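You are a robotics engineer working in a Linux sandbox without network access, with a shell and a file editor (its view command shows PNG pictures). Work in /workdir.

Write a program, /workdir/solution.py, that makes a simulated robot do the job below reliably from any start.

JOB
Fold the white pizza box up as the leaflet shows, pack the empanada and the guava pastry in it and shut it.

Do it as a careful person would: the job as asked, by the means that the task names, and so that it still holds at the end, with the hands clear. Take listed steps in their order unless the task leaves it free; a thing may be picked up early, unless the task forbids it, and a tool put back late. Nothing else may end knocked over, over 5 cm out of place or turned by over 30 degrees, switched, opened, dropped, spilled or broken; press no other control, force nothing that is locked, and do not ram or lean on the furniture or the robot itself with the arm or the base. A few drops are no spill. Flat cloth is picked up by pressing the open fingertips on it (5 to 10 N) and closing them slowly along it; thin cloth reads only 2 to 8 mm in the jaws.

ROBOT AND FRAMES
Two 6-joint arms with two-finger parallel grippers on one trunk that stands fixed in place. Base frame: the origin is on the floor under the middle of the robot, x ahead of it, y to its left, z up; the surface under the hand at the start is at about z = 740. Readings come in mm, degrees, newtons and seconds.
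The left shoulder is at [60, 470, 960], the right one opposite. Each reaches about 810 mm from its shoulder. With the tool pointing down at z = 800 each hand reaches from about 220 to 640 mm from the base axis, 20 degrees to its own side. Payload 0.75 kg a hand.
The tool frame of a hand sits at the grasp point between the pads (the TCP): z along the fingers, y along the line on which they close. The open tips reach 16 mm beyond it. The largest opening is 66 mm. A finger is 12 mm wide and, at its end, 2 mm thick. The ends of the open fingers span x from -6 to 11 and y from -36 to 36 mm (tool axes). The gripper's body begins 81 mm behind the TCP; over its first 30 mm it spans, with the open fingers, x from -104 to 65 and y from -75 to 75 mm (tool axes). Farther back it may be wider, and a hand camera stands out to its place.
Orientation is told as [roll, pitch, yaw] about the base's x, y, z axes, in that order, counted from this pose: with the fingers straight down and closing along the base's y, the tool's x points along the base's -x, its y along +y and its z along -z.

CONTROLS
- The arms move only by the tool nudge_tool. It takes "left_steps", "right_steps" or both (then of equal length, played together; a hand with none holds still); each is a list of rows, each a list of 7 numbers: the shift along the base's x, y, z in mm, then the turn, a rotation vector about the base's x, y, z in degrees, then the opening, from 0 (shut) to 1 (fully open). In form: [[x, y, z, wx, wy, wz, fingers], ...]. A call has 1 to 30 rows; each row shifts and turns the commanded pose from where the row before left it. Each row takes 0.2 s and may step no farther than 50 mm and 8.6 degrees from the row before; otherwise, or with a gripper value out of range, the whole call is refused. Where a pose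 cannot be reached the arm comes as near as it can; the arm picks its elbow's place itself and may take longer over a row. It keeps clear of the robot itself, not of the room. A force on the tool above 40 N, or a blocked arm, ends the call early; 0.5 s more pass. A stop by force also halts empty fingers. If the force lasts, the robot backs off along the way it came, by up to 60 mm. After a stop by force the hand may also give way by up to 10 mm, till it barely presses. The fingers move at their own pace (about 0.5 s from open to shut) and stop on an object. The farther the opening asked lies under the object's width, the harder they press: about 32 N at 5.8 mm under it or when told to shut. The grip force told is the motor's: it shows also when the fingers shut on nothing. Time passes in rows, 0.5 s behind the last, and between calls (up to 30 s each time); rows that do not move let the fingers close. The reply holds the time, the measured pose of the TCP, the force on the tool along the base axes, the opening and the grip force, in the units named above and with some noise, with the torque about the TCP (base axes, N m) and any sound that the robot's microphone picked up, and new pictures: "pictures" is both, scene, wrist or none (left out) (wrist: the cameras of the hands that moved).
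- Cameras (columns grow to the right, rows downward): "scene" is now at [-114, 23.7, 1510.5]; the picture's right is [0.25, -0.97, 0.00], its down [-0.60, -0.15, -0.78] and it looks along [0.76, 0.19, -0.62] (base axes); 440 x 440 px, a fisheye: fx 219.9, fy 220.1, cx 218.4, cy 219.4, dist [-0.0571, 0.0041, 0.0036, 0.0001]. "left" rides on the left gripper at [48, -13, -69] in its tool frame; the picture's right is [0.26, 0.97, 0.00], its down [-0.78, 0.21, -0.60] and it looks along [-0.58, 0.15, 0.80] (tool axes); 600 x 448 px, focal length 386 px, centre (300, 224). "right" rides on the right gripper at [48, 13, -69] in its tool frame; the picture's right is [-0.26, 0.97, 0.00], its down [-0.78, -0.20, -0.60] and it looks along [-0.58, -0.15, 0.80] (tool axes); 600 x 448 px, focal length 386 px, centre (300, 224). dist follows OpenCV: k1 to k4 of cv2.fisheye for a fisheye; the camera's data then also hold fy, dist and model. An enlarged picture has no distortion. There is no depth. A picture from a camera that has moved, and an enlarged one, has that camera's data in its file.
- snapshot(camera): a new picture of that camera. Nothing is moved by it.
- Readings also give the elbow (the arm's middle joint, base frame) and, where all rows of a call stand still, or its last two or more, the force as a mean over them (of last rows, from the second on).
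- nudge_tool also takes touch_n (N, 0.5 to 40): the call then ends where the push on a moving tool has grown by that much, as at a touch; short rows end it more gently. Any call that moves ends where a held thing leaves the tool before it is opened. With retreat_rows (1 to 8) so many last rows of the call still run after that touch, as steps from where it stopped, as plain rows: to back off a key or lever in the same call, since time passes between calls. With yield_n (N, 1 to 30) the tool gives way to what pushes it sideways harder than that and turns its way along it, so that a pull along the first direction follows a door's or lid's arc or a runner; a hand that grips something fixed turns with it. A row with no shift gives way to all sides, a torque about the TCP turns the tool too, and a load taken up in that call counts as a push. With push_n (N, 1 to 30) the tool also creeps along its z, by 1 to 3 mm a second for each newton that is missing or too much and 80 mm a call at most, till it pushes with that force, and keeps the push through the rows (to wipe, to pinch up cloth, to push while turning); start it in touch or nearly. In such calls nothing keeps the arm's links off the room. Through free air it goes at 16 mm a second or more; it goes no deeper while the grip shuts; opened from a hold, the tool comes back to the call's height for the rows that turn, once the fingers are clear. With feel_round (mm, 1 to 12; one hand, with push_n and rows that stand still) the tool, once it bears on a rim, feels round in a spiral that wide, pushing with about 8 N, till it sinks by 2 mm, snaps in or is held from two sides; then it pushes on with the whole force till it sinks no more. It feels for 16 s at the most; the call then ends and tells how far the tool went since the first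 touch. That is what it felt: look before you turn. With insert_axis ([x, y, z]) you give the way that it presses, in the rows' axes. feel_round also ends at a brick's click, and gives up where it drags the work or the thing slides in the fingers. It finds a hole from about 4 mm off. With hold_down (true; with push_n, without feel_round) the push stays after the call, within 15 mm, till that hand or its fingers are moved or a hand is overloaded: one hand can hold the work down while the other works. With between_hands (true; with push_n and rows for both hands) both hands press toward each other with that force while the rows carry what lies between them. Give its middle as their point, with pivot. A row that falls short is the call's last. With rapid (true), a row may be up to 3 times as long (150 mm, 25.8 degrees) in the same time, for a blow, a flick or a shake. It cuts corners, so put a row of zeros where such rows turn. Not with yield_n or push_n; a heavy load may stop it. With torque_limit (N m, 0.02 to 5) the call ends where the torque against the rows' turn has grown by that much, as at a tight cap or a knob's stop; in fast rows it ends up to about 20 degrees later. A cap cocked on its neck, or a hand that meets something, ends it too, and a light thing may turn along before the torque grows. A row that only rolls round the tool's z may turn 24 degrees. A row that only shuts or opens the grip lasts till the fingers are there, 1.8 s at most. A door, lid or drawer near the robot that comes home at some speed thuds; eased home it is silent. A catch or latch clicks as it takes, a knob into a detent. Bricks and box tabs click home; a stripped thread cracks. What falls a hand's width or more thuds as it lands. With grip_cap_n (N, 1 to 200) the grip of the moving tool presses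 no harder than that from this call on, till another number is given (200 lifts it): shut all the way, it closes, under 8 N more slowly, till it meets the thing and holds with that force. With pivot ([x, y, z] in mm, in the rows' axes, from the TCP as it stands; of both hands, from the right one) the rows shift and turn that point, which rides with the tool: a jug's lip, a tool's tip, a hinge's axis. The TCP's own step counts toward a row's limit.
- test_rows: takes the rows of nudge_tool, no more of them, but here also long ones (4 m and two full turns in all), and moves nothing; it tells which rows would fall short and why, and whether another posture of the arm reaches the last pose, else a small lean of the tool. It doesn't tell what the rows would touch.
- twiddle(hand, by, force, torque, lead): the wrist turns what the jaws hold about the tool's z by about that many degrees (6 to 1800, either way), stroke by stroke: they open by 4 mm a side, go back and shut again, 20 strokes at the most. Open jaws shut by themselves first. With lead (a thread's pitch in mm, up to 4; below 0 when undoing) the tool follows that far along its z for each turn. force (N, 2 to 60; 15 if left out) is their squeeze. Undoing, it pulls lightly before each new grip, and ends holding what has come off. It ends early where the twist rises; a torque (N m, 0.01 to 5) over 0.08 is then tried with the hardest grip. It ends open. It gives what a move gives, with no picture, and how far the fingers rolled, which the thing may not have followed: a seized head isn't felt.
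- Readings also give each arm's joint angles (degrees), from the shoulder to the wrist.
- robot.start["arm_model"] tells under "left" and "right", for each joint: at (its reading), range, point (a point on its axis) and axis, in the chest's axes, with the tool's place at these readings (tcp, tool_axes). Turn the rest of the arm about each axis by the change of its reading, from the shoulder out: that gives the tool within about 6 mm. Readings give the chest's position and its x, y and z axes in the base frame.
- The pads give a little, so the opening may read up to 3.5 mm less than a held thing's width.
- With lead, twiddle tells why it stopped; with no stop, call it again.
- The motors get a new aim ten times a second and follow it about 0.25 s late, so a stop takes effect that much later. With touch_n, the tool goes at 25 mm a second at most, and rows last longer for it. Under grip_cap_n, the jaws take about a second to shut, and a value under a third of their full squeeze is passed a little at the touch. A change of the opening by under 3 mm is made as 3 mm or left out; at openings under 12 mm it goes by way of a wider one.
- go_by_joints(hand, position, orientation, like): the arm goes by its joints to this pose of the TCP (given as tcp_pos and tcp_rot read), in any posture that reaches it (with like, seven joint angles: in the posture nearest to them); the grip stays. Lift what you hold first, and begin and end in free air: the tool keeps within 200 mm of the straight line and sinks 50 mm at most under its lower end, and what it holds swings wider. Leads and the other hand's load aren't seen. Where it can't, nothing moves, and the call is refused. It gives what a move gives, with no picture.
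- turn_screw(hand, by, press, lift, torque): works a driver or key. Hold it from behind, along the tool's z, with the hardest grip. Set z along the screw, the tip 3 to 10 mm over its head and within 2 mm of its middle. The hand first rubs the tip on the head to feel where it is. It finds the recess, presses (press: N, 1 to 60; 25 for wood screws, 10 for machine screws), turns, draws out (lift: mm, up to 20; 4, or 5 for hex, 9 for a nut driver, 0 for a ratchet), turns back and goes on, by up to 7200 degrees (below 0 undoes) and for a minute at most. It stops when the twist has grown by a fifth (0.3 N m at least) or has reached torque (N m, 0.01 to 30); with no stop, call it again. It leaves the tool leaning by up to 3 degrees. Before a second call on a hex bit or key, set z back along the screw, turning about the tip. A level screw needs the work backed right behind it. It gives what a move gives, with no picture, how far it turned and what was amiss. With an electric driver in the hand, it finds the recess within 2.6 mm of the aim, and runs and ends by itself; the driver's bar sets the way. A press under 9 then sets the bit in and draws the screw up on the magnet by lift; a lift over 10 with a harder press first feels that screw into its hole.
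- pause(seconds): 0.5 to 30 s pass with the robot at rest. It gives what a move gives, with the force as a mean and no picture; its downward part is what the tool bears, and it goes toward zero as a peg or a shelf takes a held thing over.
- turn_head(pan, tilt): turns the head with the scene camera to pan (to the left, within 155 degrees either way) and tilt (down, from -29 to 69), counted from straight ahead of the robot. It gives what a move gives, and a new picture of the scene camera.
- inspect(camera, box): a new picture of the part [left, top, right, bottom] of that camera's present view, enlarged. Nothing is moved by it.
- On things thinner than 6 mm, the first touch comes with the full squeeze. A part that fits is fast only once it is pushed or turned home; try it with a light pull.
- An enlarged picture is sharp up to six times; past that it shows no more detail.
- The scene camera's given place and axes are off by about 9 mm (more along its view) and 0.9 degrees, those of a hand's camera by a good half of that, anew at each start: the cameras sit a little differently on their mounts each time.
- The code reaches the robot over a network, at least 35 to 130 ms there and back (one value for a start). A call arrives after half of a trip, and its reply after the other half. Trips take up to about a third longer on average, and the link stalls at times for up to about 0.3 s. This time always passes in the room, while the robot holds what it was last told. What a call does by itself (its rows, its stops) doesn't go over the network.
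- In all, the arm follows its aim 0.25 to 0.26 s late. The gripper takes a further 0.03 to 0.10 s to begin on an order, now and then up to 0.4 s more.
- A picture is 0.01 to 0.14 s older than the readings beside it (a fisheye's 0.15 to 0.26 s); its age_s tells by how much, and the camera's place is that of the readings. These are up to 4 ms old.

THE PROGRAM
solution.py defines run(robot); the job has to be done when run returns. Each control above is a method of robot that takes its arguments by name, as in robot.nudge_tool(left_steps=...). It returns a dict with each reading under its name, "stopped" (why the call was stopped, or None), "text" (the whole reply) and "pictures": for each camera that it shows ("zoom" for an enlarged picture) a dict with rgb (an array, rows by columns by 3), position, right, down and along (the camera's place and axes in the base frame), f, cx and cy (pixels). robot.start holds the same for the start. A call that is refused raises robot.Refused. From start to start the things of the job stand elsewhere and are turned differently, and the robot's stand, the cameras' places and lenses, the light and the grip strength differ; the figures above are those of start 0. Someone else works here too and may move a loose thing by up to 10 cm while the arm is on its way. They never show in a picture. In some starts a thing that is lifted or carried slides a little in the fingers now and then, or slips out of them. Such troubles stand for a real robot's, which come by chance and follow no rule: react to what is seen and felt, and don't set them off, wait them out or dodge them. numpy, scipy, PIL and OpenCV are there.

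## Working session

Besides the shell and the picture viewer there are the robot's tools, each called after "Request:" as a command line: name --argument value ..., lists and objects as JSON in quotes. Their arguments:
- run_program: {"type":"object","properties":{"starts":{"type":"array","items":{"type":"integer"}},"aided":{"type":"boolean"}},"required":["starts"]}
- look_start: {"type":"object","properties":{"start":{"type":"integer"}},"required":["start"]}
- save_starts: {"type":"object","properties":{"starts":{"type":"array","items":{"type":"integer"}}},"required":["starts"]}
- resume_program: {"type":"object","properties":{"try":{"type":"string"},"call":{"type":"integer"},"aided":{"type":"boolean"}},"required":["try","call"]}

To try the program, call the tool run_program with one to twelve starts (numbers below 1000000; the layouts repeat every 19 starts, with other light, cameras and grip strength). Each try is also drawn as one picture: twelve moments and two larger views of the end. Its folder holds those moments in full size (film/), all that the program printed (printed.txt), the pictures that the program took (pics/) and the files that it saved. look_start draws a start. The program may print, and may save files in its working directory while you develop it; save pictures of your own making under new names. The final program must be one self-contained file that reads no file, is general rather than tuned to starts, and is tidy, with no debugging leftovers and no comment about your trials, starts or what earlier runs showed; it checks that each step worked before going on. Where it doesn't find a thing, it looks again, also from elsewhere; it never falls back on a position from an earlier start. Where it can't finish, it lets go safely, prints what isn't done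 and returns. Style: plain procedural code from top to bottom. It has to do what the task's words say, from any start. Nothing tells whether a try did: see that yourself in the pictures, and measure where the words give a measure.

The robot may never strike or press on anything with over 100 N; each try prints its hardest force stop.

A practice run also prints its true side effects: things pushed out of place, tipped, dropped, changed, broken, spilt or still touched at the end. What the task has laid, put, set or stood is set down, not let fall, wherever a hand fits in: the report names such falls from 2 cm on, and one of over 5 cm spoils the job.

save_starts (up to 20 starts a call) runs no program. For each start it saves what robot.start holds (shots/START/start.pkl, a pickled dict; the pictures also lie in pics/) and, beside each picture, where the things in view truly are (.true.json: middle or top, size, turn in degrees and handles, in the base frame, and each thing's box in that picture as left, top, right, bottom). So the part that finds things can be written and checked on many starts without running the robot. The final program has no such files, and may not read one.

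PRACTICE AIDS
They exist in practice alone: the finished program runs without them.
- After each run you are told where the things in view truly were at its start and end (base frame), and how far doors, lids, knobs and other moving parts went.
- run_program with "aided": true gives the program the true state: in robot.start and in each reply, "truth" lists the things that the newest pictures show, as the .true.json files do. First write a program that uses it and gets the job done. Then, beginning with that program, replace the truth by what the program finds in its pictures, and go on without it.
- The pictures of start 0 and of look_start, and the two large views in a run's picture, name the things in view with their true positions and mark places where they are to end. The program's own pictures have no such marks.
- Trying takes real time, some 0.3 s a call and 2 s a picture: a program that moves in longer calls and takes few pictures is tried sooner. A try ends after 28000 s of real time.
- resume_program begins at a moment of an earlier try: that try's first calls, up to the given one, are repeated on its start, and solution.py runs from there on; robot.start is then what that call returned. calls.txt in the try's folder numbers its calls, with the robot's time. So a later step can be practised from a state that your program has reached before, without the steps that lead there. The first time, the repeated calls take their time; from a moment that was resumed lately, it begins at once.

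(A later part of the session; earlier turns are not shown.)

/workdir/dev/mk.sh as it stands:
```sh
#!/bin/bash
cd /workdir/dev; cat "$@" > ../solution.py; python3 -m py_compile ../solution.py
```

```bash
cd /workdir/src; cat b_model.py d_track.py z_dev.py; cat mk.sh ed.py
```

```text
'## The blank and how it folds'
def mirrored(half): return half+[(-u,v) for u,v in half[::-1]]
OUTLINE=mirrored([(61,334.5),(72.5,296),(77.5,295.5),(77.5,288),(116.5,273),(116.5,183),(110,170),(101,156.5),(91,146),(85,141.5),(77.5,140),(77.5,134),(81,134),(81,84),(84.5,84),(84.5,138),(117,138),(127.3,118),(127.3,83.5),(129,83.5),(129,-83),(127.3,-83),(127,-123),(116.5,-142),(84.5,-142),(84.5,-83),(82,-83),(82,-134.5),(78.5,-134.5),(75.5,-186),(61.5,-186),(60,-189),(29,-189),(27.5,-186)])
SLOTS=[[(26.5,-77),(26.5,-81.5),(63,-81.5),(63,-77)],[(-63,-77),(-63,-81.5),(-26.5,-81.5),(-26.5,-77)]]
'# For each panel: what it hangs on, a point of that crease, the way from the crease to its edge, and its corners.'
PANELS={'floor':(None,None,None,mirrored([(81.5,86.3),(81.5,-86.3)])),
 'front':('floor',(0,-86.3),(0,-1),mirrored([(82,-86.3),(82,-134.5)])),
 'ridge':('front',(0,-134.5),(0,-1),mirrored([(78.5,-134.5),(78.5,-141)])),
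 'inner':('ridge',(0,-141),(0,-1),mirrored([(78.5,-141),(75.5,-186)])),
 'back':('floor',(0,86.3),(0,1),mirrored([(81,86.3),(81,134)])),
 'lid':('back',(0,134),(0,1),mirrored([(77.5,134),(77.5,296)])),
 'flap':('lid',(0,296),(0,1),mirrored([(72.5,296),(61,334.5)]))}
NEAR,FAR=-1,1
for side in(NEAR,FAR):
    for part,parent,crease,out,corners in(('wall','floor',(81.5,0),(1,0),[(81.5,83.5),(129,83.5),(129,-83.5),(81.5,-83.5)]),
      ('back ear',('wall',side),(0,83.5),(0,1),[(84.5,83.5),(84.5,138),(117,138),(127.3,118),(127.3,83.5)]),
      ('front ear',('wall',side),(0,-83.5),(0,-1),[(84.5,-83.5),(84.5,-142),(116.5,-142),(127,-123),(127.3,-83.5)]),
      ('wing','lid',(77.5,0),(1,0),[(77.5,140),(85,141.5),(91,146),(101,156.5),(110,170),(116.5,183),(116.5,273),(77.5,288)])):
        PANELS[part,side]=(parent,*(np.multiply(points,[side,1]) for points in(crease,out,corners)))
def panel_pose(name,state):
    """The turn and the shift that take a panel from the flat blank to where it is in a state, or in many states.

    A state has the floor's x, y and yaw and the angle of each fold; the ridge's two creases bend alike.
    """
    parent,crease,out,_=PANELS[name]
    if parent is None:
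        return turn(np.multiply.outer(state['yaw'],[0,0,1])),np.stack(np.broadcast_arrays(state['x'],state['y'],TABLE),-1)[...,None]
    A,shift=panel_pose(parent,state); pivot=np.c_[[*crease,CARD/2]]
    R=turn(np.multiply.outer(state['ridge' if name=='inner' else name],[out[1],-out[0],0]))
    return A@R,A@(pivot-R@pivot)+shift
def lid_height():
    """How high the flap's edge is over the table."""
    return np.sin(np.radians(np.cumsum([S.fold[name] for name in('back','lid','flap')])))@[47.7,162,38.5]
def hangs_on(name,folds): return name is not None and (name in folds or hangs_on(PANELS[name][0],folds))
'## Following the box through its folds'
PLACE=('x','y','yaw')
'# The folds that are looked for together; the first five groups are locked once the front wall is rolled in.'
FOLD_GROUPS=[['front','ridge']]+[[(part,side)] for part in('wall','front ear','back ear') for side in(NEAR,FAR)]+[['back','lid'],[('wing',NEAR)],[('wing',FAR)],['flap']]
def panel_edges(name):
    """Points on a panel's edges, their directions, and their weights: a cut edge shows better than a crease."""
    corners=np.array(PANELS[name][3],float); rows=[]
    for a,b in zip(corners,np.roll(corners,-1,0)):
        length=np.linalg.norm(b-a)
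        for point in np.linspace(a,b,2*round(length/8)+1)[1::2]:
            cut=cv2.pointPolygonTest(np.float32(OUTLINE),point,True)<2
            rows.append([*point,CARD/2,*(b-a)/length,0,1 if cut else CREASE])
    rows=np.transpose(rows)
    return rows[:3],rows[3:6],rows[6]
CREASE=.25; C0=.055; R0=.3; R1=.48; R2=.5; PRIOR=.7; ON=.35; ONK=3; POW=3; SN=1.; ST=3
EDGES={name:panel_edges(name) for name in PANELS}
def edge_maps(picture):
    """For twelve directions: how well each pixel speaks for an edge that runs that way, from blunt to sharp."""
    shade=np.log(picture['rgb'][...,2].astype(np.float32)+20); rows,columns=np.mgrid[-8:9,-8:9]; energy=[]
    for c,s in np.transpose(cos_sin(np.arange(0,180,15))):
        across=(rows*c-columns*s)/SN; bell=np.exp(-across**2/2-((rows*s+columns*c)/ST)**2/2)
        filters=across*bell,(across**2-np.average(across**2,weights=bell))*bell
        energy.append(np.hypot(*(cv2.filter2D(shade,-1,f*2/abs(f).sum()) for f in filters)))
    energy=np.array(energy); peak=cv2.dilate(energy.max(0),np.ones((3,3)))
    sharp=energy**2/(energy**2+C0**2)*(energy/(peak+1e-6))**POW
    clear=np.pad(cv2.dilate(picture['dark'],np.ones((3,3)))[4:-4,4:-4]==0,4)
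    def blunted(size): return np.array([cv2.GaussianBlur(cv2.dilate(layer,np.ones((size,size))),(0,0),size/3.5) for layer in sharp])
    return (blunted(7)-R2)*clear,(blunted(3)-R1)*clear,(sharp-R0)*clear
def joined(parts):
    """Joins the columns that belong to several panels, of which some come in many states."""
    states=np.broadcast_shapes(*(part.shape[:-2] for part in parts))
    return np.concatenate([np.broadcast_to(part,states+part.shape[-2:]) for part in parts],-1)
def edge_points(state,names):
    """The points on the edges of these panels and their directions, in the base frame, as columns."""
    poses={name:panel_pose(name,state) for name in names}
    return joined([R@EDGES[name][0]+shift for name,(R,shift) in poses.items()]),joined([R@EDGES[name][1] for name,(R,_) in poses.items()])
def edge_weights(camera,state,names):
    """What each of those points counts: nothing if a panel hides it, and little if its own is seen edge-on."""
    points,_=edge_points(state,names); seen=points[...,2:,:]>TABLE-3; weights={}
    for name,(*_,corners) in PANELS.items():
        R,shift=panel_pose(name,state); back=np.swapaxes(R,-1,-2)
        start,eye=(back@(p-shift)-np.c_[[0,0,CARD/2]] for p in(points,camera['position'][:,None]))
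        height,above=start[...,2:,:],eye[...,2:,:]; hit=start+(eye-start)*height/(height-above)
        normals=(np.roll(corners,-1,0)-corners)@[[0,1],[-1,0]]
        sides=normals@hit[...,:2,:]>(normals*corners).sum(1)[:,None]
        seen=seen&((height*np.sign(above)>-2)|(np.ptp(1*sides,axis=-2,keepdims=True)>0))
        weights[name]=EDGES[name][2]*np.minimum(1,ON+ONK*abs(above)/900)
    return (joined([weights[name] for name in names])*seen)[...,0,:]
def edge_pixels(camera,state,names):
    """Where a camera sees those points, and the way that their edges run there."""
    points,along=(np.swapaxes(x,-1,-2) for x in edge_points(state,names)); pixels=project(camera,points)
    return pixels,project(camera,points+along)-pixels
def votes_at(maps,pixels,ways):
    """What the edge maps say at some pixels for edges that run these ways."""
    column,row=np.moveaxis(np.clip(np.round(pixels).astype(int),0,np.array(maps.shape[:0:-1])-1),-1,0)
    return maps[np.round(bearing(ways[...,0],ways[...,1])/15).astype(int)%12,row,column]
def support(camera,maps,state,trials,guess):
    """How well the edges that move with some trial values show at each, less a little for straying from a guess."""
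    names=[name for name in PANELS if 'x' in trials or hangs_on(name,trials)]
    pixels,ways=edge_pixels(camera,state|trials,names); votes=votes_at(maps,pixels,ways)
    weights=edge_weights(camera,state if 'x' in trials else state|trials,names)*(votes!=0)*np.minimum(1,np.linalg.norm(ways,axis=-1)*1000/camera['f'])
    stray=sum(np.log1p(((values-guess[key])/(3 if key=='yaw' else 10))**2) for key,values in trials.items())
    return (votes*weights).sum(-1)-PRIOR*stray,weights.sum(-1)
def search(camera,maps,state,guess,choices):
    """Sets some values of a state to those of all their choices that fit best."""
    trials=dict(zip(choices,(grid.ravel() for grid in np.meshgrid(*choices.values()))))
    best=support(camera,maps,state,trials,guess)[0].argmax()
    state.update({key:values[best] for key,values in trials.items()})
def polish(camera,maps,state,guess,spreads):
    """Moves all values of a state at once so that each edge comes to lie on the nearest one in the picture."""
    nudges=.1*np.eye(len(spreads)+1); steps=np.arange(-6,6.1,.5); stiffness=np.array(list(spreads.values()))**-2.
    for width in(3,3,2,2,1.5,1.5,1):
        pixels,ways=edge_pixels(camera,state|{key:state[key]+nudge for key,nudge in zip(spreads,nudges)},PANELS)
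        across=ways[-1]@[[0,1],[-1,0]]/np.linalg.norm(ways[-1],axis=1)[:,None]
        slopes=((pixels[:-1]-pixels[-1])*across).sum(-1)/.1
        pulls=np.maximum(0,votes_at(maps,pixels[-1,:,None]+across[:,None]*steps[:,None],ways[-1,:,None]))*np.exp(-.5*(steps/width)**2)
        misses=pulls**3@steps/((pulls**3).sum(1)+1e-9); weighted=slopes*edge_weights(camera,state,PANELS)*pulls.max(1)
        change=np.linalg.solve(weighted@slopes.T+np.diag(stiffness),weighted@misses+stiffness*[guess[key]-state[key] for key in spreads])
        state.update({key:state[key]+step for key,step in zip(spreads,change)})
def track(picture,guess,open_folds):
    """The state of the box in a picture, near a guess but for the open folds, and how well its edges show."""
    camera=true_camera(picture); coarse,blunt,sharp=edge_maps(picture); fits=[]
    groups=FOLD_GROUPS[5*S.rolled:]
    spreads={key:12 if key in open_folds else 3 for group in groups for key in group}|dict.fromkeys(PLACE,50)
    def near(state,step,count): return {key:state[key]+np.arange(-count,count+1)*step/(3.5 if key=='yaw' else 1) for key in PLACE}
    for moved in(False,True):
        state=dict(guess)
        if moved:
            search(camera,coarse,state,guess,near(state,6,6)); search(camera,blunt,state,guess,near(state,2,3))
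        for group in groups:
            choices={key:np.r_[guess[key],0:105:3*len(group)] for key in group if key in open_folds}
            if choices: search(camera,blunt,state,guess,choices)
        polish(camera,sharp,state,guess,spreads)
        fits.append((*support(camera,sharp,state,{key:state[key] for key in spreads},guess),state))
    score,count,state=max(fits,key=lambda fit:fit[0])
    return state,score/max(count,80)
def box_picture(margin,*states):
    """A picture of the head camera that takes in the box in some states."""
    points=np.hstack([edge_points(state,PANELS)[0] for state in states]+[around(S.box,(-110,110),(-150,150)).T]).T
    return head_picture(np.vstack([points+[x,y,0] for x in(-margin,margin) for y in(-margin,margin)]))
def look(expected={}):
    """Notes where the box is and how it is folded; a step may have left the expected folds at any angle."""
    if not S.calibrated: return find_blank()
    before=S.fold|dict(zip(PLACE,S.box)); guess=before|expected
    state,score=track(box_picture(25,before,guess),guess,expected)
    if score<GOOD:
        picture=box_picture(120,guess)
        starts=[guess|dict(zip(PLACE,S.box+(x,y,yaw))) for x in(-72,0,72) for y in(-72,0,72) for yaw in(-20,0,20)]
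        guess,_=max((track(picture,start,S.fold) for start in starts),key=lambda fit:fit[1])
        state,score=max((state,score),track(box_picture(25,guess),guess,S.fold),key=lambda fit:fit[1])
    note('   score',score)
    if score<FAIR: raise Hitch('the box is not to be seen')
    set_box([state.pop(key) for key in PLACE]); S.fold=state
GOOD=.13; FAIR=.1
import pickle,sys,glob,time,traceback,os
np.set_printoptions(precision=1,suppress=True,linewidth=220,legacy='1.25')
DRY=None; SNAP=None
def note(*a):
    with open('log.txt','a') as f: f.write(' '.join('%.2f'%x if isinstance(x,(float,np.floating)) else str(x) for x in a).replace('array','')+'\n')
print=lambda *a:note('PRINT',*a)
SHORT={('wall',-1):('LS','left side'),('wall',1):('RS','right side'),('back ear',-1):('LBE','left back ear'),('back ear',1):('RBE','right back ear'),('front ear',-1):('LFE','left front ear'),('front ear',1):('RFE','right front ear'),'back':('BW','back wall'),'front':('FW','front wall'),'ridge':('WT','wall top'),'inner':('IW','inner wall'),'lid':('LID','lid'),'flap':('FLAP','lid flap'),('wing',-1):('LW','left lid wing'),('wing',1):('RW','right lid wing')}
def things(r): return {x['name']:x for x in r.get('truth') or []}
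def angles(r):
    T=things(r); b=T.get('white pizza box'); new={k:T['white pizza box '+n]['now'] for k,(_,n) in SHORT.items() if 'white pizza box '+n in T}
    out=[f"{SHORT[k][0]}={v:.0f}" for k,v in new.items() if abs(v-S.shown.get(k,0))>1.5]
    S.shown.update({k:v for k,v in new.items() if abs(v-S.shown.get(k,0))>1.5}); S.true.update(new)
    for k,n in(('box','white pizza box'),('emp','empanada'),('pas','guava pastry')):
        if n in T:
            v=(*map(int,T[n]['centre']),int(T[n]['yaw']),T[n]['tilt']); S.true[k]=v
            if abs(np.subtract(v,S.shown.get(k,(0,)*5))).max()>1: out.append(f'{k}={v}'.replace(' ','')); S.shown[k]=v
    if out: note('     >',*out)
def true_folds(t): return {k:(t['ridge']+t.get('inner',0))/2 if k=='ridge' else v for k,v in t.items() if k in PANELS and k!='inner'}
def true_place(T):
    P,Q=([[0,0]],[T['white pizza box']['centre'][:2]]) if 'white pizza box' in T else ([],[])
    for n,p in(('left side',(-81.5,0)),('right side',(81.5,0)),('front wall',(0,-86.3)),('back wall',(0,86.3))):
        if 'white pizza box '+n in T: P.append(p); Q.append(T['white pizza box '+n]['pivot'][:2])
    if len(P)<2: return None
    P,Q=np.array(P,float)@[1,1j],np.array(Q,float)@[1,1j]
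    a=np.angle(((Q-Q.mean())*np.conj(P-P.mean())).sum()); c=Q.mean()-P.mean()*np.exp(1j*a)
    return np.array([c.real,c.imag,np.degrees(a)])
def save():
    pickle.dump({k:(v if k!='arm' else {h:dict(vars(a),goal=tuple(a.goal)) for h,a in v.items()}) for k,v in vars(S).items() if k not in('robot','reply','raw')},open(f'st_{S.n}.pkl','wb'))
def restore(robot):
    S.robot=robot; S.reply=robot.start; q={h:inverse(h,*read_pose(robot.start,h)) for h in SIDE}; best=[]
    for f in glob.glob('/workdir/runs/0[7-9]*/st_*.pkl')+glob.glob('/workdir/runs/[1-9]*/st_*.pkl'):
        d=pickle.load(open(f,'rb')); best.append((round(sum(abs(d['arm'][h]['q']-q[h]).max() for h in SIDE),1),-os.path.getmtime(f),f))
    miss,_,f=min(best); note('resume',f,miss); assert miss<1
    S.calibrated=True; S.rolled=pickle.load(open(f,'rb'))['fold']['front']>80
    for k,v in pickle.load(open(f,'rb')).items():
        setattr(S,k,{h:SimpleNamespace(**dict(a,goal=Goal(*a['goal']))) for h,a in v.items()} if k=='arm' else v)
_call,_go,_calibrate,_head_picture,_hand_picture=call,go,calibrate,head_picture,hand_picture
def call(name,**kw):
    S.n+=1; r=S.raw=_call(name,**kw)
    extra=[l for l in r.get('text','').split('\n') if l and not l.startswith(('stops so','left_','right_','t:','chest','head','left joints','right joints'))]
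    if extra and name in('nudge_tool','go_by_joints','pause'): note('   text:',*[e[:230] for e in extra])
    if name!='nudge_tool': angles(r)
    return r
def caller():
    f=sys._getframe(2)
    while f.f_code.co_name in('hurry','go','step_back','head_picture'): f=f.f_back
    return f'{f.f_code.co_name[:12]}:{f.f_lineno-f.f_code.co_firstlineno}'
def go(left=None,right=None,**kw):
    tag=caller(); S.tag=tag
    try: return _go(left,right,**kw)
    finally:
        for h,w in(('left',left),('right',right)):
            if w and hasattr(S,'box') and not DRY:
                g=S.arm[h].goal; t=tip(h); f=lambda x,k=0:','.join('%.*f'%(k,y) for y in x)
                if t[2]<260: note(S.n,tag,h[0],f(t),'e',f(t-S.axes.T@(g.p+g.R@g.point-on_box(0,0,0))),'F',f(S.axes.T@np.array(S.reply[h+'_wrist_force'])),'w%.0f/%.0f'%(S.reply[h+'_grip_width'],S.reply[h+'_finger_force']))
        if not DRY: angles(S.raw)
        if SNAP and tag.startswith(SNAP[0]):
            S.n+=1; p=_head_picture(around(S.box,*SNAP[1:])+[0,0,30]); S.n-=1; cv2.imwrite(f'snap_{S.n:03d}.png',p['rgb'][...,::-1])
def keep(kind,picture,**more):
    if not DRY: pickle.dump(dict({k:v for k,v in picture.items() if k not in('white','dark','rgb')},png=cv2.imencode('.png',picture['rgb'])[1],head=S.head,things=things(S.raw),bias=S.bias,box=getattr(S,'box',None),fold=dict(S.fold),true=dict(S.true),**more),open(f'{kind}_{S.n:03d}.pkl','wb'))
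def head_picture(points):
    p=_head_picture(points); S.last=None; keep('zoom',p,tag=caller(),expected=getattr(S,'expected',None)); return p
def hand_picture(hand,reply):
    p=_hand_picture(hand,reply); keep(hand,p,offset=S.arm[hand].offset,mount=S.arm[hand].mount); return p
def calibrate():
    ok=_calibrate(); t=true_place(things(S.raw))
    if t is not None: S.bias=S.box-t; note('bias',S.bias)
    return ok
_look=globals().get('look')
def look(expected={}):
    S.expected=dict(expected)
    if DRY: S.fold.update(expected); return
    if not S.calibrated: find_blank(); return
    if _look and not USE_TRUTH: _look(expected)
    else:
        S.fold.update(expected)
        head_picture(around(S.box,(-150,190),(-215,370)))
        t=true_place(things(S.raw))
        if t is not None: set_box(t+S.bias)
        S.fold.update(true_folds(S.true))
    t=true_place(things(S.raw))
    if expected or t is None: note('   seen',S.box,folds())
    if t is not None and S.bias is not None and not USE_TRUTH: note('   look',caller(),'err',S.box-S.bias-t,*[f'{SHORT[k][0]}={S.fold[k]:.0f}({v:.0f})' for k,v in true_folds(S.true).items() if abs(S.fold[k]-v)>5 and 'white pizza box '+SHORT[k][1] in things(S.raw)])
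def folds(): return ' '.join(f'{SHORT[k][0]}={v:.0f}' for k,v in S.fold.items() if k in SHORT and abs(v)>4)
def dev_run(robot,first=0,last=99,tries=2,snap=None):
    global SNAP; SNAP=snap
    try:
        if robot.start['t']>1 or DRY and first: restore(robot); first=S.stage if first is None else first
        else: first=first or 0; S.n=0; S.true={}; S.shown={}; S.bias=None; begin(robot)
        for S.stage,(what,step,*arguments) in list(enumerate(STEPS))[first:last+1]:
            save(); note('==',S.stage,what,'call',S.n,'t',S.reply.get('t'),'cpu',time.process_time(),time.strftime('%T'))
            for S.attempt in range(tries):
                try:
                    if S.attempt: note('RETRY',what)
                    if S.attempt and step is not get_ready: look(S.fold); slide(S.place,3)
                    if step(*arguments): break
                except Hitch as hitch: note('HITCH',what,S.tag,hitch); let_go()
            else: note('FAILED',what); return
        S.stage+=1; save(); note('== END call',S.n,'t',S.reply.get('t'),time.strftime('%T'))
    except Exception as e:
        note('CRASH',repr(e),[(f.name,f.lineno) for f in traceback.extract_tb(e.__traceback__)])
        if DRY: raise
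#!/bin/bash
# usage: mk.sh 'python lines for run()' [truth]
cd /workdir/src; (cat a_base.py b_model.py c_cam.py b_food.py; [ -f d_track.py ] && cat d_track.py; cat e_job.py z_dev.py; echo "USE_TRUTH=${2:-True}"; echo "def run(robot): $1") > ../solution.py; python3 -m py_compile ../solution.py
def sub(f,a,b,n=1):
    s=open(f).read(); assert a in s,(f,a); open(f,'w').write(s.replace(a,b) if n==0 else s.replace(a,b,n))
```

```bash
cd /workdir/src; cat c_cam.py b_food.py; cat ../dev/h.sh ../dev/l.sh
```

```text
'## Cameras'
'# The top of the robot\'s stand, which hides the near part of the table from its head.'
CHASSIS=[(188,-600,833),(188,600,833),(-50,600,833),(-50,-600,833)]
def project(camera,points):
    """The pixels at which a camera sees points."""
    ray=np.asarray(points,float)-camera['position']; x,y,z=(ray@camera[axis] for axis in('right','down','along'))
    if camera.get('model')=='fisheye':
        radius=np.hypot(x,y)+1e-9; angle=np.arctan2(radius,z)
        scale=angle*np.polyval([*camera['dist'][::-1],1],angle**2)/radius
        return np.stack([camera['cx']+camera['f']*scale*x,camera['cy']+camera['fy']*scale*y],-1)
    z=np.maximum(z,1.)
    return np.stack([camera['cx']+camera['f']*x/z,camera['cy']+camera['f']*y/z],-1)
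def shifted(camera,shift,R):
    """The camera after a shift and a turn about its own place."""
    return dict(camera,position=camera['position']+shift,**{axis:R@camera[axis] for axis in('right','down','along')})
def corrected(camera,error): return shifted(camera,error[:3],turn(error[3:]))
def carried(camera,old,new):
    """The camera after the frame that it rides on went from one pose to another."""
    R=new[1]@old[1].T
    return shifted(camera,new[0]+R@(camera['position']-old[0])-camera['position'],R)
def prepared(camera):
    """Adds the picture's blue part, in which white card stands out, and a mask of the black robot."""
    blue=cv2.GaussianBlur(camera['rgb'][...,2].astype(np.float32),(0,0),.8); value=camera['rgb'].max(2)
    dark=cv2.morphologyEx((value<.36*np.percentile(value,92)).astype(np.uint8),cv2.MORPH_OPEN,np.ones((11,11)))
    if 'hand' not in camera: cv2.fillConvexPoly(dark,project(true_camera(camera),CHASSIS).astype(np.int32),1)
    return dict(camera,white=blue*200/np.percentile(blue,92),dark=cv2.dilate(dark,np.ones((7,7))))
def turn_head(pan,tilt): S.scene=dict(call('turn_head',pan=pan,tilt=tilt)['pictures']['scene'],rgb=None)
def head_picture(points):
    """An enlarged picture of the head camera that takes in these points."""
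    pixels=project(corrected(S.scene,S.head),points); middle=(pixels.min(0)+pixels.max(0))/2
    half=np.maximum(np.ptp(pixels,axis=0)/2,36)
    frame=np.clip(np.r_[middle-half,middle+half],0,439).astype(int).tolist()
    return prepared(call('inspect',camera='scene',box=frame)['pictures']['zoom'])
def hand_picture(hand,reply):
    """A hand camera's picture, with the camera given in the tool's frame, and the joint angles."""
    pose=read_pose(reply,hand)
    return prepared(dict(carried(reply['pictures'][hand],pose,(NONE,np.eye(3))),hand=hand,q=inverse(hand,*pose)))
def true_camera(picture,offset=None,mount=None):
    """Where the camera truly was; without an offset and a mount, by the calibration."""
    if 'hand' not in picture: return corrected(picture,S.head if mount is None else mount)
    hand=picture['hand']
    if mount is None: offset,mount=S.arm[hand].offset,S.arm[hand].mount
    return carried(corrected(picture,mount),(NONE,np.eye(3)),forward(hand,picture['q']+offset))
def around(place,u,v):
    """The corners of a patch of the table round a place, from u[0] to u[1] and from v[0] to v[1]."""
    return placed(place,[(a,b,0) for a in u for b in v])
'## Finding the flat blank'
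def rim(corners):
    """Points along the edges of a polygon, with the normals that point to the card."""
    points,normals=[],[]
    for a,b in zip(np.array(corners),np.roll(corners,-1,0)):
        length=np.linalg.norm(b-a)
        for s in np.arange(2.5,length-2,4) if length>8 else []:
            points.append([*(a+(b-a)*s/length),CARD]); normals.append([(b-a)[1]/length,(a-b)[0]/length,0])
    return np.array(points),np.array(normals)
RIM,RIM_NORMALS=map(np.vstack,zip(*map(rim,[OUTLINE]+SLOTS)))
SLITS=(abs(abs(RIM[:,0])-83)<3)&(abs(RIM[:,1])<139)|(abs(RIM[:,0])<65)&(abs(RIM[:,1]+79)<5)
def match_blank(camera,centre,span,yaws):
    """The place within `span` of the centre at which the blank's outline lies best on a picture."""
    cell=3.; count=int((span+350)/cell); margin=int(350/cell)
    xs,ys=(c+np.arange(-count,count+1)*cell for c in centre[:2])
    grid=np.stack(np.broadcast_arrays(xs[:,None],ys,TABLE+CARD),-1); pixels=project(camera,grid).astype(np.float32)
    white,dark=(cv2.remap(camera[k],pixels,None,cv2.INTER_LINEAR) for k in('white','dark'))
    seen=(pixels>2).all(-1)&(pixels<np.array(camera['white'].shape[::-1])-3).all(-1)&((grid-camera['position'])@camera['along']>20)
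    seen=cv2.erode((seen&(dark==0)).astype(np.uint8),np.ones((5,5)))
    slope=np.stack(np.gradient(cv2.GaussianBlur(white,(0,0),1.)),-1)*seen[...,None]; size=np.linalg.norm(slope,axis=-1,keepdims=True)
    slope=cv2.GaussianBlur((slope*size/(size**2+25)).astype(np.float32),(0,0),1.5)
    matches=[]
    for yaw in yaws:
        pattern=np.zeros((2*margin+1,2*margin+1,2),np.float32); cells=np.round((RIM[~SLITS]@rz(yaw).T)[:,:2]/cell).astype(int)+margin
        np.add.at(pattern,tuple(cells.T),(RIM_NORMALS[~SLITS]@rz(yaw).T)[:,:2])
        score=cv2.matchTemplate(slope,pattern,cv2.TM_CCORR); i,j=np.unravel_index(score.argmax(),score.shape)
        matches.append((score[i,j],xs[i+margin],ys[j+margin],yaw))
    return np.array(max(matches)[1:])
def find_edges(camera,points,normals,tangents,width,least=10):
    """For points on edges that are brighter toward their normals: the nearest such edges in the picture."""
    pixels=project(camera,points); along=project(camera,points+tangents)-pixels
    across=np.c_[along[:,1],-along[:,0]]/(np.linalg.norm(along,axis=1)[:,None]+1e-9)
    across*=np.where(((project(camera,points+normals)-pixels)*across).sum(1)<0,-1,1)[:,None]
    steps=np.arange(-width-1,width+1.1,.5); lines=(pixels[:,None]+across[:,None]*steps[:,None]).transpose(2,0,1)[::-1]
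    value=map_coordinates(camera['white'],lines,order=1,cval=np.nan)
    hidden=np.isnan(value)|(map_coordinates(camera['dark'],lines,order=0,cval=1)>0)
    rise=np.where(hidden[:,4:]|hidden[:,:-4],0,value[:,4:]-value[:,:-4]); steps=steps[2:-2]
    best=np.clip((rise*np.exp(-.5*(steps/width)**2)).argmax(1),1,len(steps)-2)
    before,peak,after=(rise[np.arange(len(rise)),best+k] for k in(-1,0,1))
    shift=steps[best]+np.clip(.25*(before-after)/np.minimum(before-2*peak+after,-1e-6),-.5,.5)
    seen=~hidden[:,len(steps)//2+2]&((points-camera['position'])@camera['along']>30)
    return pixels+across*shift[:,None],across,seen&(peak>least),seen
def misfit(camera,points,pixels,across): return ((project(camera,points)-pixels)*across).sum(1)
def trace_blank(camera,wide):
    """Lays the outline on a picture; gives the edge points that agree with it, and their share of those in view."""
    points=placed(S.box,RIM); normals=RIM_NORMALS@S.axes.T; error=np.zeros(6)
    if wide:
        found=match_blank(camera,S.box,75,S.box[2]+np.arange(-12,12.1,2))
        camera=carried(camera,(placed(found,NONE),rz(found[2])),(on_box(0,0,0),S.axes))
    for width in(24,16,10,6,4,3):
        pixels,across,ok,seen=find_edges(corrected(camera,error),points,normals,np.cross(normals,[0,0,1]),width); ok&=~SLITS|(width<7)
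        error=least_squares(lambda e:np.r_[misfit(corrected(camera,e),points[ok],pixels[ok],across[ok]),e[:3]/20,e[3:]/4],error,loss='cauchy',f_scale=max(.7,width/6),max_nfev=15).x
    ok&=abs(misfit(corrected(camera,error),points,pixels,across))<1.5
    return (RIM[ok],pixels[ok],across[ok]),ok.sum()/max(seen.sum(),150)
def find_blank():
    """Looks over the table for the flat blank, from several head positions if need be."""
    for pan,tilt in(HEAD,(-10,48),(35,48)):
        turn_head(pan,tilt)
        picture=head_picture(around((380,70,0),(-260,330),(-370,480)))
        set_box(match_blank(true_camera(picture),(380,90),260,np.arange(-75,76,3)))
        picture['edges'],share=trace_blank(true_camera(picture),False)
        if share>.6: return picture
    raise Hitch('the blank is not to be seen')
'## Calibration: the arms and the cameras are set right by looking at the flat blank'
HEAD=(10,55)
def finger_edges():
    """Points on the outlines of the open fingertips, in the tool's frame, with their normals and tangents."""
    rows=[]
    for s in(-1,1):
        a,b=np.array([-1.53,33*s,16]),np.array([8.29,33*s,16])
        for start,along,normal in((a,b-a,[0,0,1]),(a,np.array([-10.5,2.8*s,-30]),[-1,0,0]),(b+[0,2*s,0],np.array([4.5,9.4*s,-22]),[.3,s,.5])):
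            rows+=[(start+f*along,normal,along/np.linalg.norm(along)) for f in np.linspace(.15,.9,12)]
    return np.array(rows,float).transpose(1,0,2)
FINGERS=finger_edges()
def fit_mount(pictures):
    """How a hand's camera sits on its mount, from the open fingers, which stand still in all its pictures."""
    grey=cv2.GaussianBlur(np.mean([p['rgb'].mean(2) for p in pictures],0).astype(np.float32),(0,0),.8)
    camera=dict(pictures[0],white=np.sqrt(grey/np.percentile(grey,90))*200,dark=0*grey); points=FINGERS[0]; fits=[]
    for depth in(0,-8,8):
        mount=np.array([0,0,depth,0,0,0.])
        for width in(60,45,30,18,10,5,3):
            pixels,across,ok,_=find_edges(corrected(camera,mount),*FINGERS,width,8)
            mount=least_squares(lambda m:np.r_[misfit(corrected(camera,m),points[ok],pixels[ok],across[ok]),m[:3]/8,m[3:]/.6*(1+width/4)],mount,loss='soft_l1',f_scale=max(.5,width/10)).x
        fits.append(((ok&(abs(misfit(corrected(camera,mount),points,pixels,across))<1)).mean(),mount))
        if fits[-1][0]>.9: break
    return max(fits,key=lambda fit:fit[0])
def adjust(pictures,mounts):
    """Finds the joint offsets, the camera errors and the blank's place that explain all traced outlines at once."""
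    tips=FINGERS[0][[0,11,36,47]]; usual=np.array([40,22,95,5,62,-20.])
    def unpack(x): return x[:3],x[3:9],dict(zip(SIDE,x[9:].reshape(2,2,6)))
    def tips_seen(camera,mount): return (tips-camera['position']-mount[:3])@turn(mount[3:])
    def residuals(x):
        box,head,arms=unpack(x); out=[head[:3]/7,head[3:]/.7]
        for picture in pictures:
            camera=true_camera(picture,*arms[picture['hand']]) if 'hand' in picture else true_camera(picture,mount=head)
            points,pixels,across=picture['edges']; out.append(.3*misfit(camera,placed(box,points),pixels,across))
        for hand,(offset,mount) in arms.items():
            camera,by_fingers=mounts[hand]
            out+=[offset/[2,1.5,2,4,3,4],mount[3:]/.35,jacobian(hand,usual)[:3]@np.radians(offset)/4,(tips_seen(camera,mount)-tips_seen(camera,by_fingers)).ravel()/.25]
        return np.concatenate(out)
    fit=least_squares(residuals,np.concatenate([S.box,S.head]+[np.r_[arm.offset,arm.mount] for arm in S.arm.values()]),max_nfev=12)
    box,S.head,arms=unpack(fit.x); set_box(box)
    for hand,arm in S.arm.items():
        read=inverse(hand,*arm.goal[:2])-arm.offset
        arm.offset,arm.mount=arms[hand]; arm.goal=free(*forward(hand,read+arm.offset))
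    return np.sqrt(np.mean(fit.fun**2))/.3
def view_pose(hand,point,R,distance):
    """The goal from which a hand's camera looks at a point, drawn in to where the arm reaches."""
    s=SIDE[hand]; p=point-R@(np.array([-.58,-.15*s,.8])*distance+[48,13*s,-69])
    while reach(hand,p,R)>555: p=p+5*rz(bearing(*(shoulder(hand)-p)[:2]))[:,0]
    return free(p,R)
def calibrate():
    """Shows the blank to each hand's camera from three sides and fits the robot's errors to that."""
    hurry(**{hand:aside(hand) for hand in SIDE})
    traced=[find_blank()]; taken={hand:[] for hand in SIDE}; mounts={}
    for lean,toward,roll,distance,v in((5,90,75,330,70),(12,150,35,270,60),(15,20,110,280,90)):
        reply=hurry(pictures='wrist',rest=1,**{hand:view_pose(hand,on_box(0,50-s*v,0),upright(lean,toward*s,roll*s),distance) for hand,s in SIDE.items()})
        for hand,arm in S.arm.items():
            picture=hand_picture(hand,reply); taken[hand].append(picture)
            agreed,arm.mount=fit_mount(taken[hand]); mounts[hand]=picture,arm.mount
            for wide in(False,True) if any(p.get('hand')==hand for p in traced) else (True,False):
                picture['edges'],share=trace_blank(true_camera(picture),wide)
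                if share>.7:
                    traced.append(picture); break
            note(hand,agreed,share,len(picture['edges'][0]))
        error=adjust(traced,mounts)
    note('rms',error,S.box,S.head,*[(a.offset,a.mount) for a in S.arm.values()])
    before=S.box
    hurry(**{hand:aside(hand) for hand in SIDE}); find_blank()
    moved=np.linalg.norm(S.box-before); note('moved',moved)
    if moved<6: set_box(before)
    return moved<6 and error<1.3 and all(sum(p.get('hand')==hand for p in traced)>=2 for hand in SIDE)
'## Finding the food'
def food_points(name):
    """Points whose hull is the piece: x is its length, and the empanada's round side faces y."""
    if name=='pastry':
        return np.array([(i*x,j*y,z) for i in(-1,1) for j in(-1,1) for x,y,z in((45,23,2),(42,26,2),(42,20,20.5),(39,23,20.5))])
    c,s=cos_sin(np.arange(0,181,10))
    return np.vstack([np.c_[r*c,y+(r if r<55 else 56)*s,0*c+z] for r,y,z in((55,-28,1),(55,-28,5),(42,-25,13),(26,-21,19.5))])
FOOD={name:food_points(name) for name in('pastry','empanada')}
AROUND=np.array(cos_sin(np.arange(0,360,7.5)))
def on_level(camera,pixel,height):
    """The point at a height over the table that a pixel shows."""
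    ray=camera['along']+((pixel[0]-camera['cx'])*camera['right']+(pixel[1]-camera['cy'])*camera['down'])/camera['f']
    return camera['position']+ray*(TABLE+height-camera['position'][2])/ray[2]
def warmth(camera):
    """How much more orange than most of the picture each pixel is."""
    red,green,blue=np.log(cv2.GaussianBlur(camera['rgb'].astype(np.float32),(0,0),1)+12).transpose(2,0,1)
    warm=2*red-green-blue; lit=red>np.percentile(red,90)-1.3
    return np.where(lit,warm-np.median(warm[lit]),0)
def orange_patches(camera):
    """The pixels of each orange patch that is big enough for a piece of food."""
    warm=warmth(camera); seen=[]
    for level in(.8,.6,.45,.3):
        count,labels=cv2.connectedComponents(cv2.morphologyEx((warm>level).astype(np.uint8),cv2.MORPH_OPEN,np.ones((5,5))))
        for label in range(1,count):
            pixels=np.argwhere(labels==label)[:,::-1]; middle=on_level(camera,pixels.mean(0),15)
            area=len(pixels)*((middle-camera['position'])@camera['along']/camera['f'])**2
            if 1800<area<9000: seen.append((pixels,middle))
    return seen
def fit_food(camera,name,pixels,middle,floor):
    """The place (x, y, yaw) at which the piece's outline covers the patch best, and the mean misfit in mm."""
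    extent=(cv2.convexHull(pixels.astype(np.int32))[:,0]@AROUND).max(0)+.5
    scale=(middle-camera['position'])@camera['along']/camera['f']
    def misfits(place): return ((project(camera,placed(place,FOOD[name]+[0,0,floor]))@AROUND).max(0)-extent)*scale
    first=min(([*middle[:2],yaw] for yaw in range(0,360,15)),key=lambda place:misfits(place).std())
    fit=least_squares(misfits,first,loss='soft_l1',max_nfev=20)
    return fit.x,abs(fit.fun).mean()
def find_food(camera,floor=4):
    """The pieces that a picture shows, each with its place."""
    best={}
    for pixels,middle in orange_patches(camera):
        if not(190<middle[0]<720 and abs(middle[1])<480): continue
        fits={name:fit_food(camera,name,pixels,middle,floor) for name in FOOD}
        name=min(fits,key=lambda k:fits[k][1])
        if fits[name][1]<best.get(name,(0,3.))[1]: best[name]=fits[name]
    return best
#!/bin/bash
# summary of a run: retries, hitches, tracker errors
for d in /workdir/runs/$1_start*; do echo "--- $(basename $d)"; python3 - $d <<'P'
import sys,re
L=open(sys.argv[1]+'/log.txt').read().split('\n'); st=''; sc=[]; errs=[]
for l in L:
    if l.startswith('=='): st=' '.join(l.split()[1:2])+'@'+(re.search(r'call (\d+)',l) or [0,'?'])[1]; last=l
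    if 'score' in l: sc.append(float(l.split()[-1]))
    if l.startswith(('RETRY','HITCH','FAILED','CRASH','PRINT')): print('  ',st,l[:170])
    if 'look' in l and 'err' in l:
        e=[float(x) for x in re.search(r'\[(.*?)\]',l)[1].split()]; errs.append(e)
        if max(map(abs,e[:2]))>4 or abs(e[2])>1.3 or any(abs(int(a)-int(b))>8 for a,b in re.findall(r'=(-?\d+)\((-?\d+)\)',l)): print('  ',st,l.strip()[:150])
print('  ',last,'| min score',sorted(sc)[:3])
P
done
#!/bin/bash
# l.sh run [first stage] [last stage]
r=/workdir/runs/$1; [ -d $r ] || r=$(ls -d /workdir/runs/${1}* | tail -1); echo $r; a=${2:-0}; b=$((${3:-98}+1))
awk -v a=$a -v b=$b '/^== [0-9]/{on=($2>=a&&$2<b)} /^== END/{on=1} on' $r/log.txt | sed -z 's/\n     >/ >/g' | sed 's/ cpu .*[0-9]:[0-9][0-9]//; s/(the readings are from.*//; s/,741,/,/; s/,742,/,/; s/,0)/)/g' | awk '!(/let_go:/ && !/>/) && !/^   score/ && !/^   text/' | cut -c1-${W:-170}; tail -5 $r/printed.txt
```

```bash
cd /workdir; dev/l.sh 083_start9 3 4; dev/l.sh 083_start9 7 8 | head -90
```

```text
/workdir/runs/083_start9
== 3 fold the near front ear call 63 t 139.10
64 pin:4 l -69,39,3 e -1,-1,0 F -1,1,21 w0/26 > LS=80
   look look_again:2 err [1.3 0.4 0.8] LFE=-6(-13)
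66 fold_front_e:6 r -122,-112,41 e -1,-2,-4 F -2,-2,3 w0/26
67 fold_front_e:7 r -51,-73,42 e 0,-2,-3 F -7,-15,3 w0/26 > LFE=123
69 fold_front_e:9 r -60,-111,95 e 1,-1,-0 F 0,1,-5 w0/26 > LFE=72
70 fold_front_e:10 l -77,233,183 e -0,-1,0 F 1,-1,-7 w0/26
70 fold_front_e:10 r -50,-516,179 e -1,0,-0 F 8,4,-2 w0/26 > box=(408,141,-4)
   seen [404.6 143.8  -3.8] LS=79 LBE=-11 LFE=73 RS=86
   look fold_front_e:10 err [1.4 0.2 0.6]
== 4 fold the far front ear call 71 t 162.30
73 slide:9 l -2,131,3 e -2,1,-0 F -3,2,15 w0/25
73 slide:9 r -0,-132,-0 e -0,-2,-3 F -3,-4,13 w0/25
74 drag:9 l 0,131,3 e 2,1,0 F 11,-4,4 w0/25
74 drag:9 r 0,-132,1 e 1,0,1 F 9,7,2 w0/26 > box=(360,142,0)
75 drag:12 l -8,131,3 e 1,1,0 F 11,-4,3 w0/26
75 drag:12 r -7,-132,1 e -0,0,1 F 9,6,1 w0/26 > box=(355,143,1)
76 drag:13 l -8,131,3 e -6,0,-0 F -15,5,21 w0/26
76 drag:13 r 1,-132,0 e 1,0,1 F -6,-6,12 w0/26
77 slide:11 l -4,351,182 e -0,0,0 F -0,0,-7 w0/26
77 slide:11 r -14,-515,155 e -1,0,1 F 8,3,-2 w0/25
   look slide:11 err [ 1.5 -0.2  0.7]
79 slide:9 l -2,131,3 e -2,1,-0 F -5,5,17 w0/26
79 slide:9 r -1,-132,0 e -1,-2,-3 F -6,-6,14 w0/26
80 drag:9 l -1,131,3 e 1,-0,0 F 11,-4,4 w0/25
80 drag:9 r -2,-132,0 e -0,-0,0 F 8,7,2 w0/26 > box=(351,142,2)
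81 drag:12 l -8,132,3 e 1,-0,1 F 11,-4,4 w0/26
81 drag:12 r -8,-131,0 e -1,0,0 F 8,6,2 w0/26 > box=(346,143,2)
82 drag:13 l -7,132,3 e -5,0,-0 F -14,7,21 w0/26
82 drag:13 r -7,-131,0 e -6,1,-0 F -12,-11,18 w0/25
83 slide:11 l -4,350,181 e -1,-0,0 F 0,-0,-7 w0/26
83 slide:11 r -15,-515,155 e -1,-0,1 F 8,4,-1 w0/26 > box=(347,141,2)
   look slide:11 err [0.6 0.  0.2]
85 pin:4 l 63,40,3 e -2,-0,0 F 1,-0,21 w0/25 > RS=80
   look look_again:2 err [ 0.2 -0.1  0.4]
87 fold_front_e:6 r 119,-112,39 e -2,-2,-6 F -4,-4,3 w0/26
88 fold_front_e:7 r 51,-72,41 e -0,-2,-4 F -9,-15,4 w0/25 > RS=78 RFE=135
90 fold_front_e:9 r 62,-111,94 e 1,-0,-1 F -0,-1,-5 w0/26 > RFE=79
91 fold_front_e:10 l 18,236,184 e -1,-0,1 F 8,-2,-1 w0/26
91 fold_front_e:10 r -42,-512,179 e -0,1,-0 F 8,2,-2 w0/25 > box=(345,143,2)
   seen [340.5 145.8   2.9] LS=81 LBE=-13 LFE=72 RS=79 RFE=80
   look fold_front_e:10 err [ 0.4 -0.2  0.7]
/workdir/runs/083_start9
== 7 raise the front wall call 108 t 245.10
109 crease_ridge:2 r -39,-516,154 e -0,1,0 F 8,2,-2 w0/26 > box=(345,140,2)
110 pin:4 l -2,42,2 e -2,0,-1 F -3,4,27 w0/26
   look look_again:2 err [1.5 0.2 0.6]
113 scoop:3 r 4,-196,18 e -1,-1,-2 F 1,1,3 w66/0
114 touch_down:2 r 4,-196,-2 e -1,-1,-3 F 3,2,14 w66/0
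115 scoop:5 l -2,48,2 e -2,0,-1 F -2,7,26 w0/26
115 scoop:5 r 2,-185,-1 e -3,-2,-2 F -12,-23,2 w66/0
116 scoop:7 r -2,-164,45 e -7,8,3 F -0,0,-5 w66/0
117 touch_down:2 r 7,-185,-1 e 2,1,-1 F -2,-3,8 w66/0
118 scoop:11 r 8,-184,-1 e 3,-9,-1 F -14,-32,17 w66/0
119 crease_ridge:8 l 0,47,5 e 0,0,0 F 2,-0,0 w0/0
119 crease_ridge:8 r 12,-180,8 e 0,0,0 F 3,4,-1 w66/0 > box=(349,143,3)
HITCH raise the front wall crease_ridge:8 stopped in row 6 (left hand): the force on the tool passed its limit at 41 N 
121 let_go:7 l -4,72,56 e -2,2,-4 F 6,-6,-6 w12/0 > box=(347,147,3)
RETRY raise the front wall
   seen [344.  150.2   3.8] LS=88 LBE=56 LFE=72 RS=86 RBE=55 RFE=79
   look dev_run:10 err [1.5 0.7 0.6]
129 crease_ridge:2 r -49,-517,170 e -1,1,-0 F -4,-1,-1 w66/0
130 pin:4 l -2,43,3 e -2,1,-0 F -3,4,25 w0/26
   look look_again:2 err [ 1.1 -0.3  0.6]
133 scoop:3 r -1,-195,18 e -1,-0,-2 F 1,2,3 w66/0
134 touch_down:2 r -1,-195,-2 e -1,-0,-3 F -1,-1,10 w66/0
135 scoop:5 l -2,45,3 e -2,1,-0 F -2,11,25 w0/26
135 scoop:5 r -4,-185,-2 e -4,-3,-3 F -13,-25,4 w66/0
136 scoop:7 r -3,-165,47 e -3,6,6 F -2,-6,-4 w66/0 > FW=12 WT=26 IW=15
137 touch_down:2 r 2,-185,-1 e 2,1,-1 F 2,0,4 w66/0 > FW=-0 WT=8 IW=0
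138 scoop:11 r -4,-172,-1 e -4,3,-1 F -5,-9,8 w66/0
139 crease_ridge:8 l -2,45,3 e -2,1,-0 F -4,5,22 w0/26
139 crease_ridge:8 r 2,-136,21 e 2,-4,-5 F -7,-10,4 w66/0 > LS=85 FW=22 WT=17 IW=5
140 crease_ridge:10 r -0,-133,22 e -0,-2,-3 F 2,2,2 w8/1 > LS=79 FW=27 WT=11 IW=1
141 crease_ridge:13 r -0,-130,25 e -0,-1,-2 F 6,9,-9 w2/33 > WT=13 IW=4
142 crease_ridge:16 r 1,-134,4 e 1,0,-1 F -10,-13,8 w2/33 > FW=-0 WT=85 IW=10
144 crease_ridge:18 r 1,-129,27 e 1,-3,-5 F -8,-13,-0 w2/33 > FW=27 WT=52 IW=3
145 crease_ridge:19 r -2,-126,29 e -2,-0,-3 F 1,-1,-6 w33/0 > FW=16
146 crease_ridge:20 r -2,-129,2 e -2,0,-3 F -7,-7,4 w66/0 > FW=12 WT=48 IW=1
147 crease_ridge:21 r -2,-91,43 e -2,1,-1 F -7,-11,2 w66/0 > LS=76 RS=80 LFE=90 RFE=88 FW=83
148 crease_ridge:22 r -0,-179,75 e -0,1,2 F 7,7,-5 w66/0 > LFE=72 RFE=79 FW=40
149 crease_ridge:23 r -55,-548,156 e -1,1,2 F 8,3,-1 w66/0
   seen [344.6 149.6   3.7] FW=37 WT=28 LS=77 LBE=58 LFE=72 RS=82 RBE=55 RFE=80
   look crease_ridge:23 err [1.  0.5 0.3]
== 8 roll the front wall in call 150 t 326.20
151 slide:9 l -1,42,3 e -1,-0,-0 F -0,0,11 w0/26
152 drag:9 l 0,43,3 e 2,1,0 F -3,10,13 w0/26 > FW=36 box=(336,82,2)
153 drag:12 l -2,35,3 e 2,1,0 F -2,10,14 w0/26 > box=(334,75,2)
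154 drag:13 l -2,40,4 e -1,-1,1 F 4,-9,-2 w0/26 > box=(334,79,2)
155 slide:11 l 40,265,197 e 0,1,1 F -0,-0,-6 w0/26
   look slide:11 err [1.2 0.8 0.2]
157 pin:4 l -1,44,3 e -1,2,-0 F -2,6,26 w0/26
   look look_again:2 err [0.6 2.2 0.1]
159 roll_front:10 r -0,-144,60 e -0,-0,-0 F -6,-5,3 w50/0
160 creep:4 r -1,-131,61 e -1,-0,-1 F -6,-7,2 w50/0
161 creep:4 r -1,-102,69 e -2,-0,-3 F -7,-7,2 w50/0 > LFE=79 FW=58 WT=56
162 creep:4 r -1,-84,70 e -3,-0,-4 F -8,-8,1 w50/0 > LFE=83 RFE=84 FW=70 WT=58
163 creep:4 r -2,-64,65 e -4,1,-5 F -1,-2,6 w37/1 > LFE=100 RFE=97 FW=86 IW=3
164 creep:4 r -1,-56,60 e -5,3,-4 F -6,-10,5 w37/0 > LS=80 LFE=109 RFE=107 FW=93 WT=61
165 creep:4 r -1,-55,56 e -5,4,-3 F -6,-9,7 w37/1 > LS=83 RS=83 WT=67 IW=7
166 creep:4 r -1,-56,53 e -5,5,-0 F -4,-6,11 w35/4 > LS=84 RS=84 RFE=108 WT=71 IW=10
167 creep:4 r -1,-59,42 e -5,3,-3 F -6,-7,10 w35/2 > LS=90 RS=92 LFE=91 RFE=101 FW=90 WT=92 IW=13
169 creep:4 l -1,43,2 e -1,2,-0 F -7,13,31 w0/26
169 creep:4 r 0,-58,40 e -3,4,1 F -6,-7,19 w33/4 > IW=17
169 creep:4 r 0,-58,40 e -3,4,1 F -6,-7,19 w33/4
170 creep:4 r -1,-62,25 e 0,0,0 F 3,5,-1 w29/3 > RFE=90 WT=97 IW=42
HITCH roll the front wall in creep:4 stopped in row 2 (left hand): the force on the tool passed its limit at 42 N 
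175 let_go:6 r -1,-62,26 e -0,0,1 F 0,1,0 w41/0 > RS=90 FW=88 WT=95 IW=35
176 let_go:7 r 1,-76,87 e 2,-1,3 F 7,10,-3 w41/0 > LS=87 RS=83 LFE=84 RFE=82 FW=50 WT=56 IW=21
RETRY roll the front wall in
   seen [332.8  84.4   2.8] FW=49 WT=40 LS=87 LBE=57 LFE=85 RS=86 RBE=57 RFE=81
   look dev_run:10 err [1.8 1.8 0.5]
180 pin:4 l -1,44,2 e -1,2,-0 F -4,5,23 w0/26 > box=(336,79,2)
   look look_again:2 err [1.5 1.5 0.4]
182 roll_front:10 r -0,-114,72 e -0,-1,0 F -5,-7,3 w50/0
183 creep:4 r 1,-103,64 e 1,1,-0 F -6,-6,3 w50/0
184 creep:4 r -2,-94,64 e -1,-1,-2 F -6,-7,2 w50/0 > FW=54 WT=59
185 creep:4 r -1,-79,64 e -2,-1,-4 F -7,-8,3 w50/0 > RS=82 LFE=86 RFE=84 FW=66 WT=62
186 creep:4 r 2,-60,70 e 0,3,5 F 1,-2,11 w36/0 > LS=85 LFE=90 RFE=96 FW=87 WT=52
187 creep:4 r 2,-56,68 e 2,5,10 F -5,-11,16 w35/0 > LFE=94 RFE=100 FW=91 WT=50
188 creep:4 r 3,-55,66 e 4,7,18 F -7,-14,21 w35/0 > LFE=97
189 creep:4 r 3,-54,64 e 6,9,25 F -7,-15,26 w35/0 > LFE=104
190 creep:4 r 3,-53,62 e 7,9,29 F -9,-18,31 w35/0 > LFE=111
191 creep:4 r 3,-52,61 e 0,0,0 F 2,2,7 w36/2 > LFE=106 RFE=102 WT=53
HITCH roll the front wall in creep:4 stopped in row 1 (right hand): the force on the tool passed its limit at 40 N 
192 let_go:6 l -1,43,6 e -0,-2,3 F -1,-1,10 w11/0 > LFE=94 RFE=96 box=(336,82,3)
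193 let_go:7 l -3,69,56 e -0,1,-2 F 5,-6,-7 w12/0 > LFE=88 RFE=88 FW=83 WT=57 box=(336,87,3)
196 let_go:6 r 4,-52,61 e 0,0,-0 F -1,-2,2 w48/0 > LFE=87 RFE=86 FW=74 WT=65 box=(336,94,3)
197 let_go:7 r 2,-74,113 e -0,-2,-3 F 7,9,-4 w48/0 > LFE=82 RFE=81 FW=52 WT=56
RETRY roll the front wall in
   seen [332.9  98.2   3.2] FW=52 WT=40 LS=85 LBE=56 LFE=87 RS=85 RBE=56 RFE=82
   look dev_run:10 err [1.5 0.5 0.5]
```

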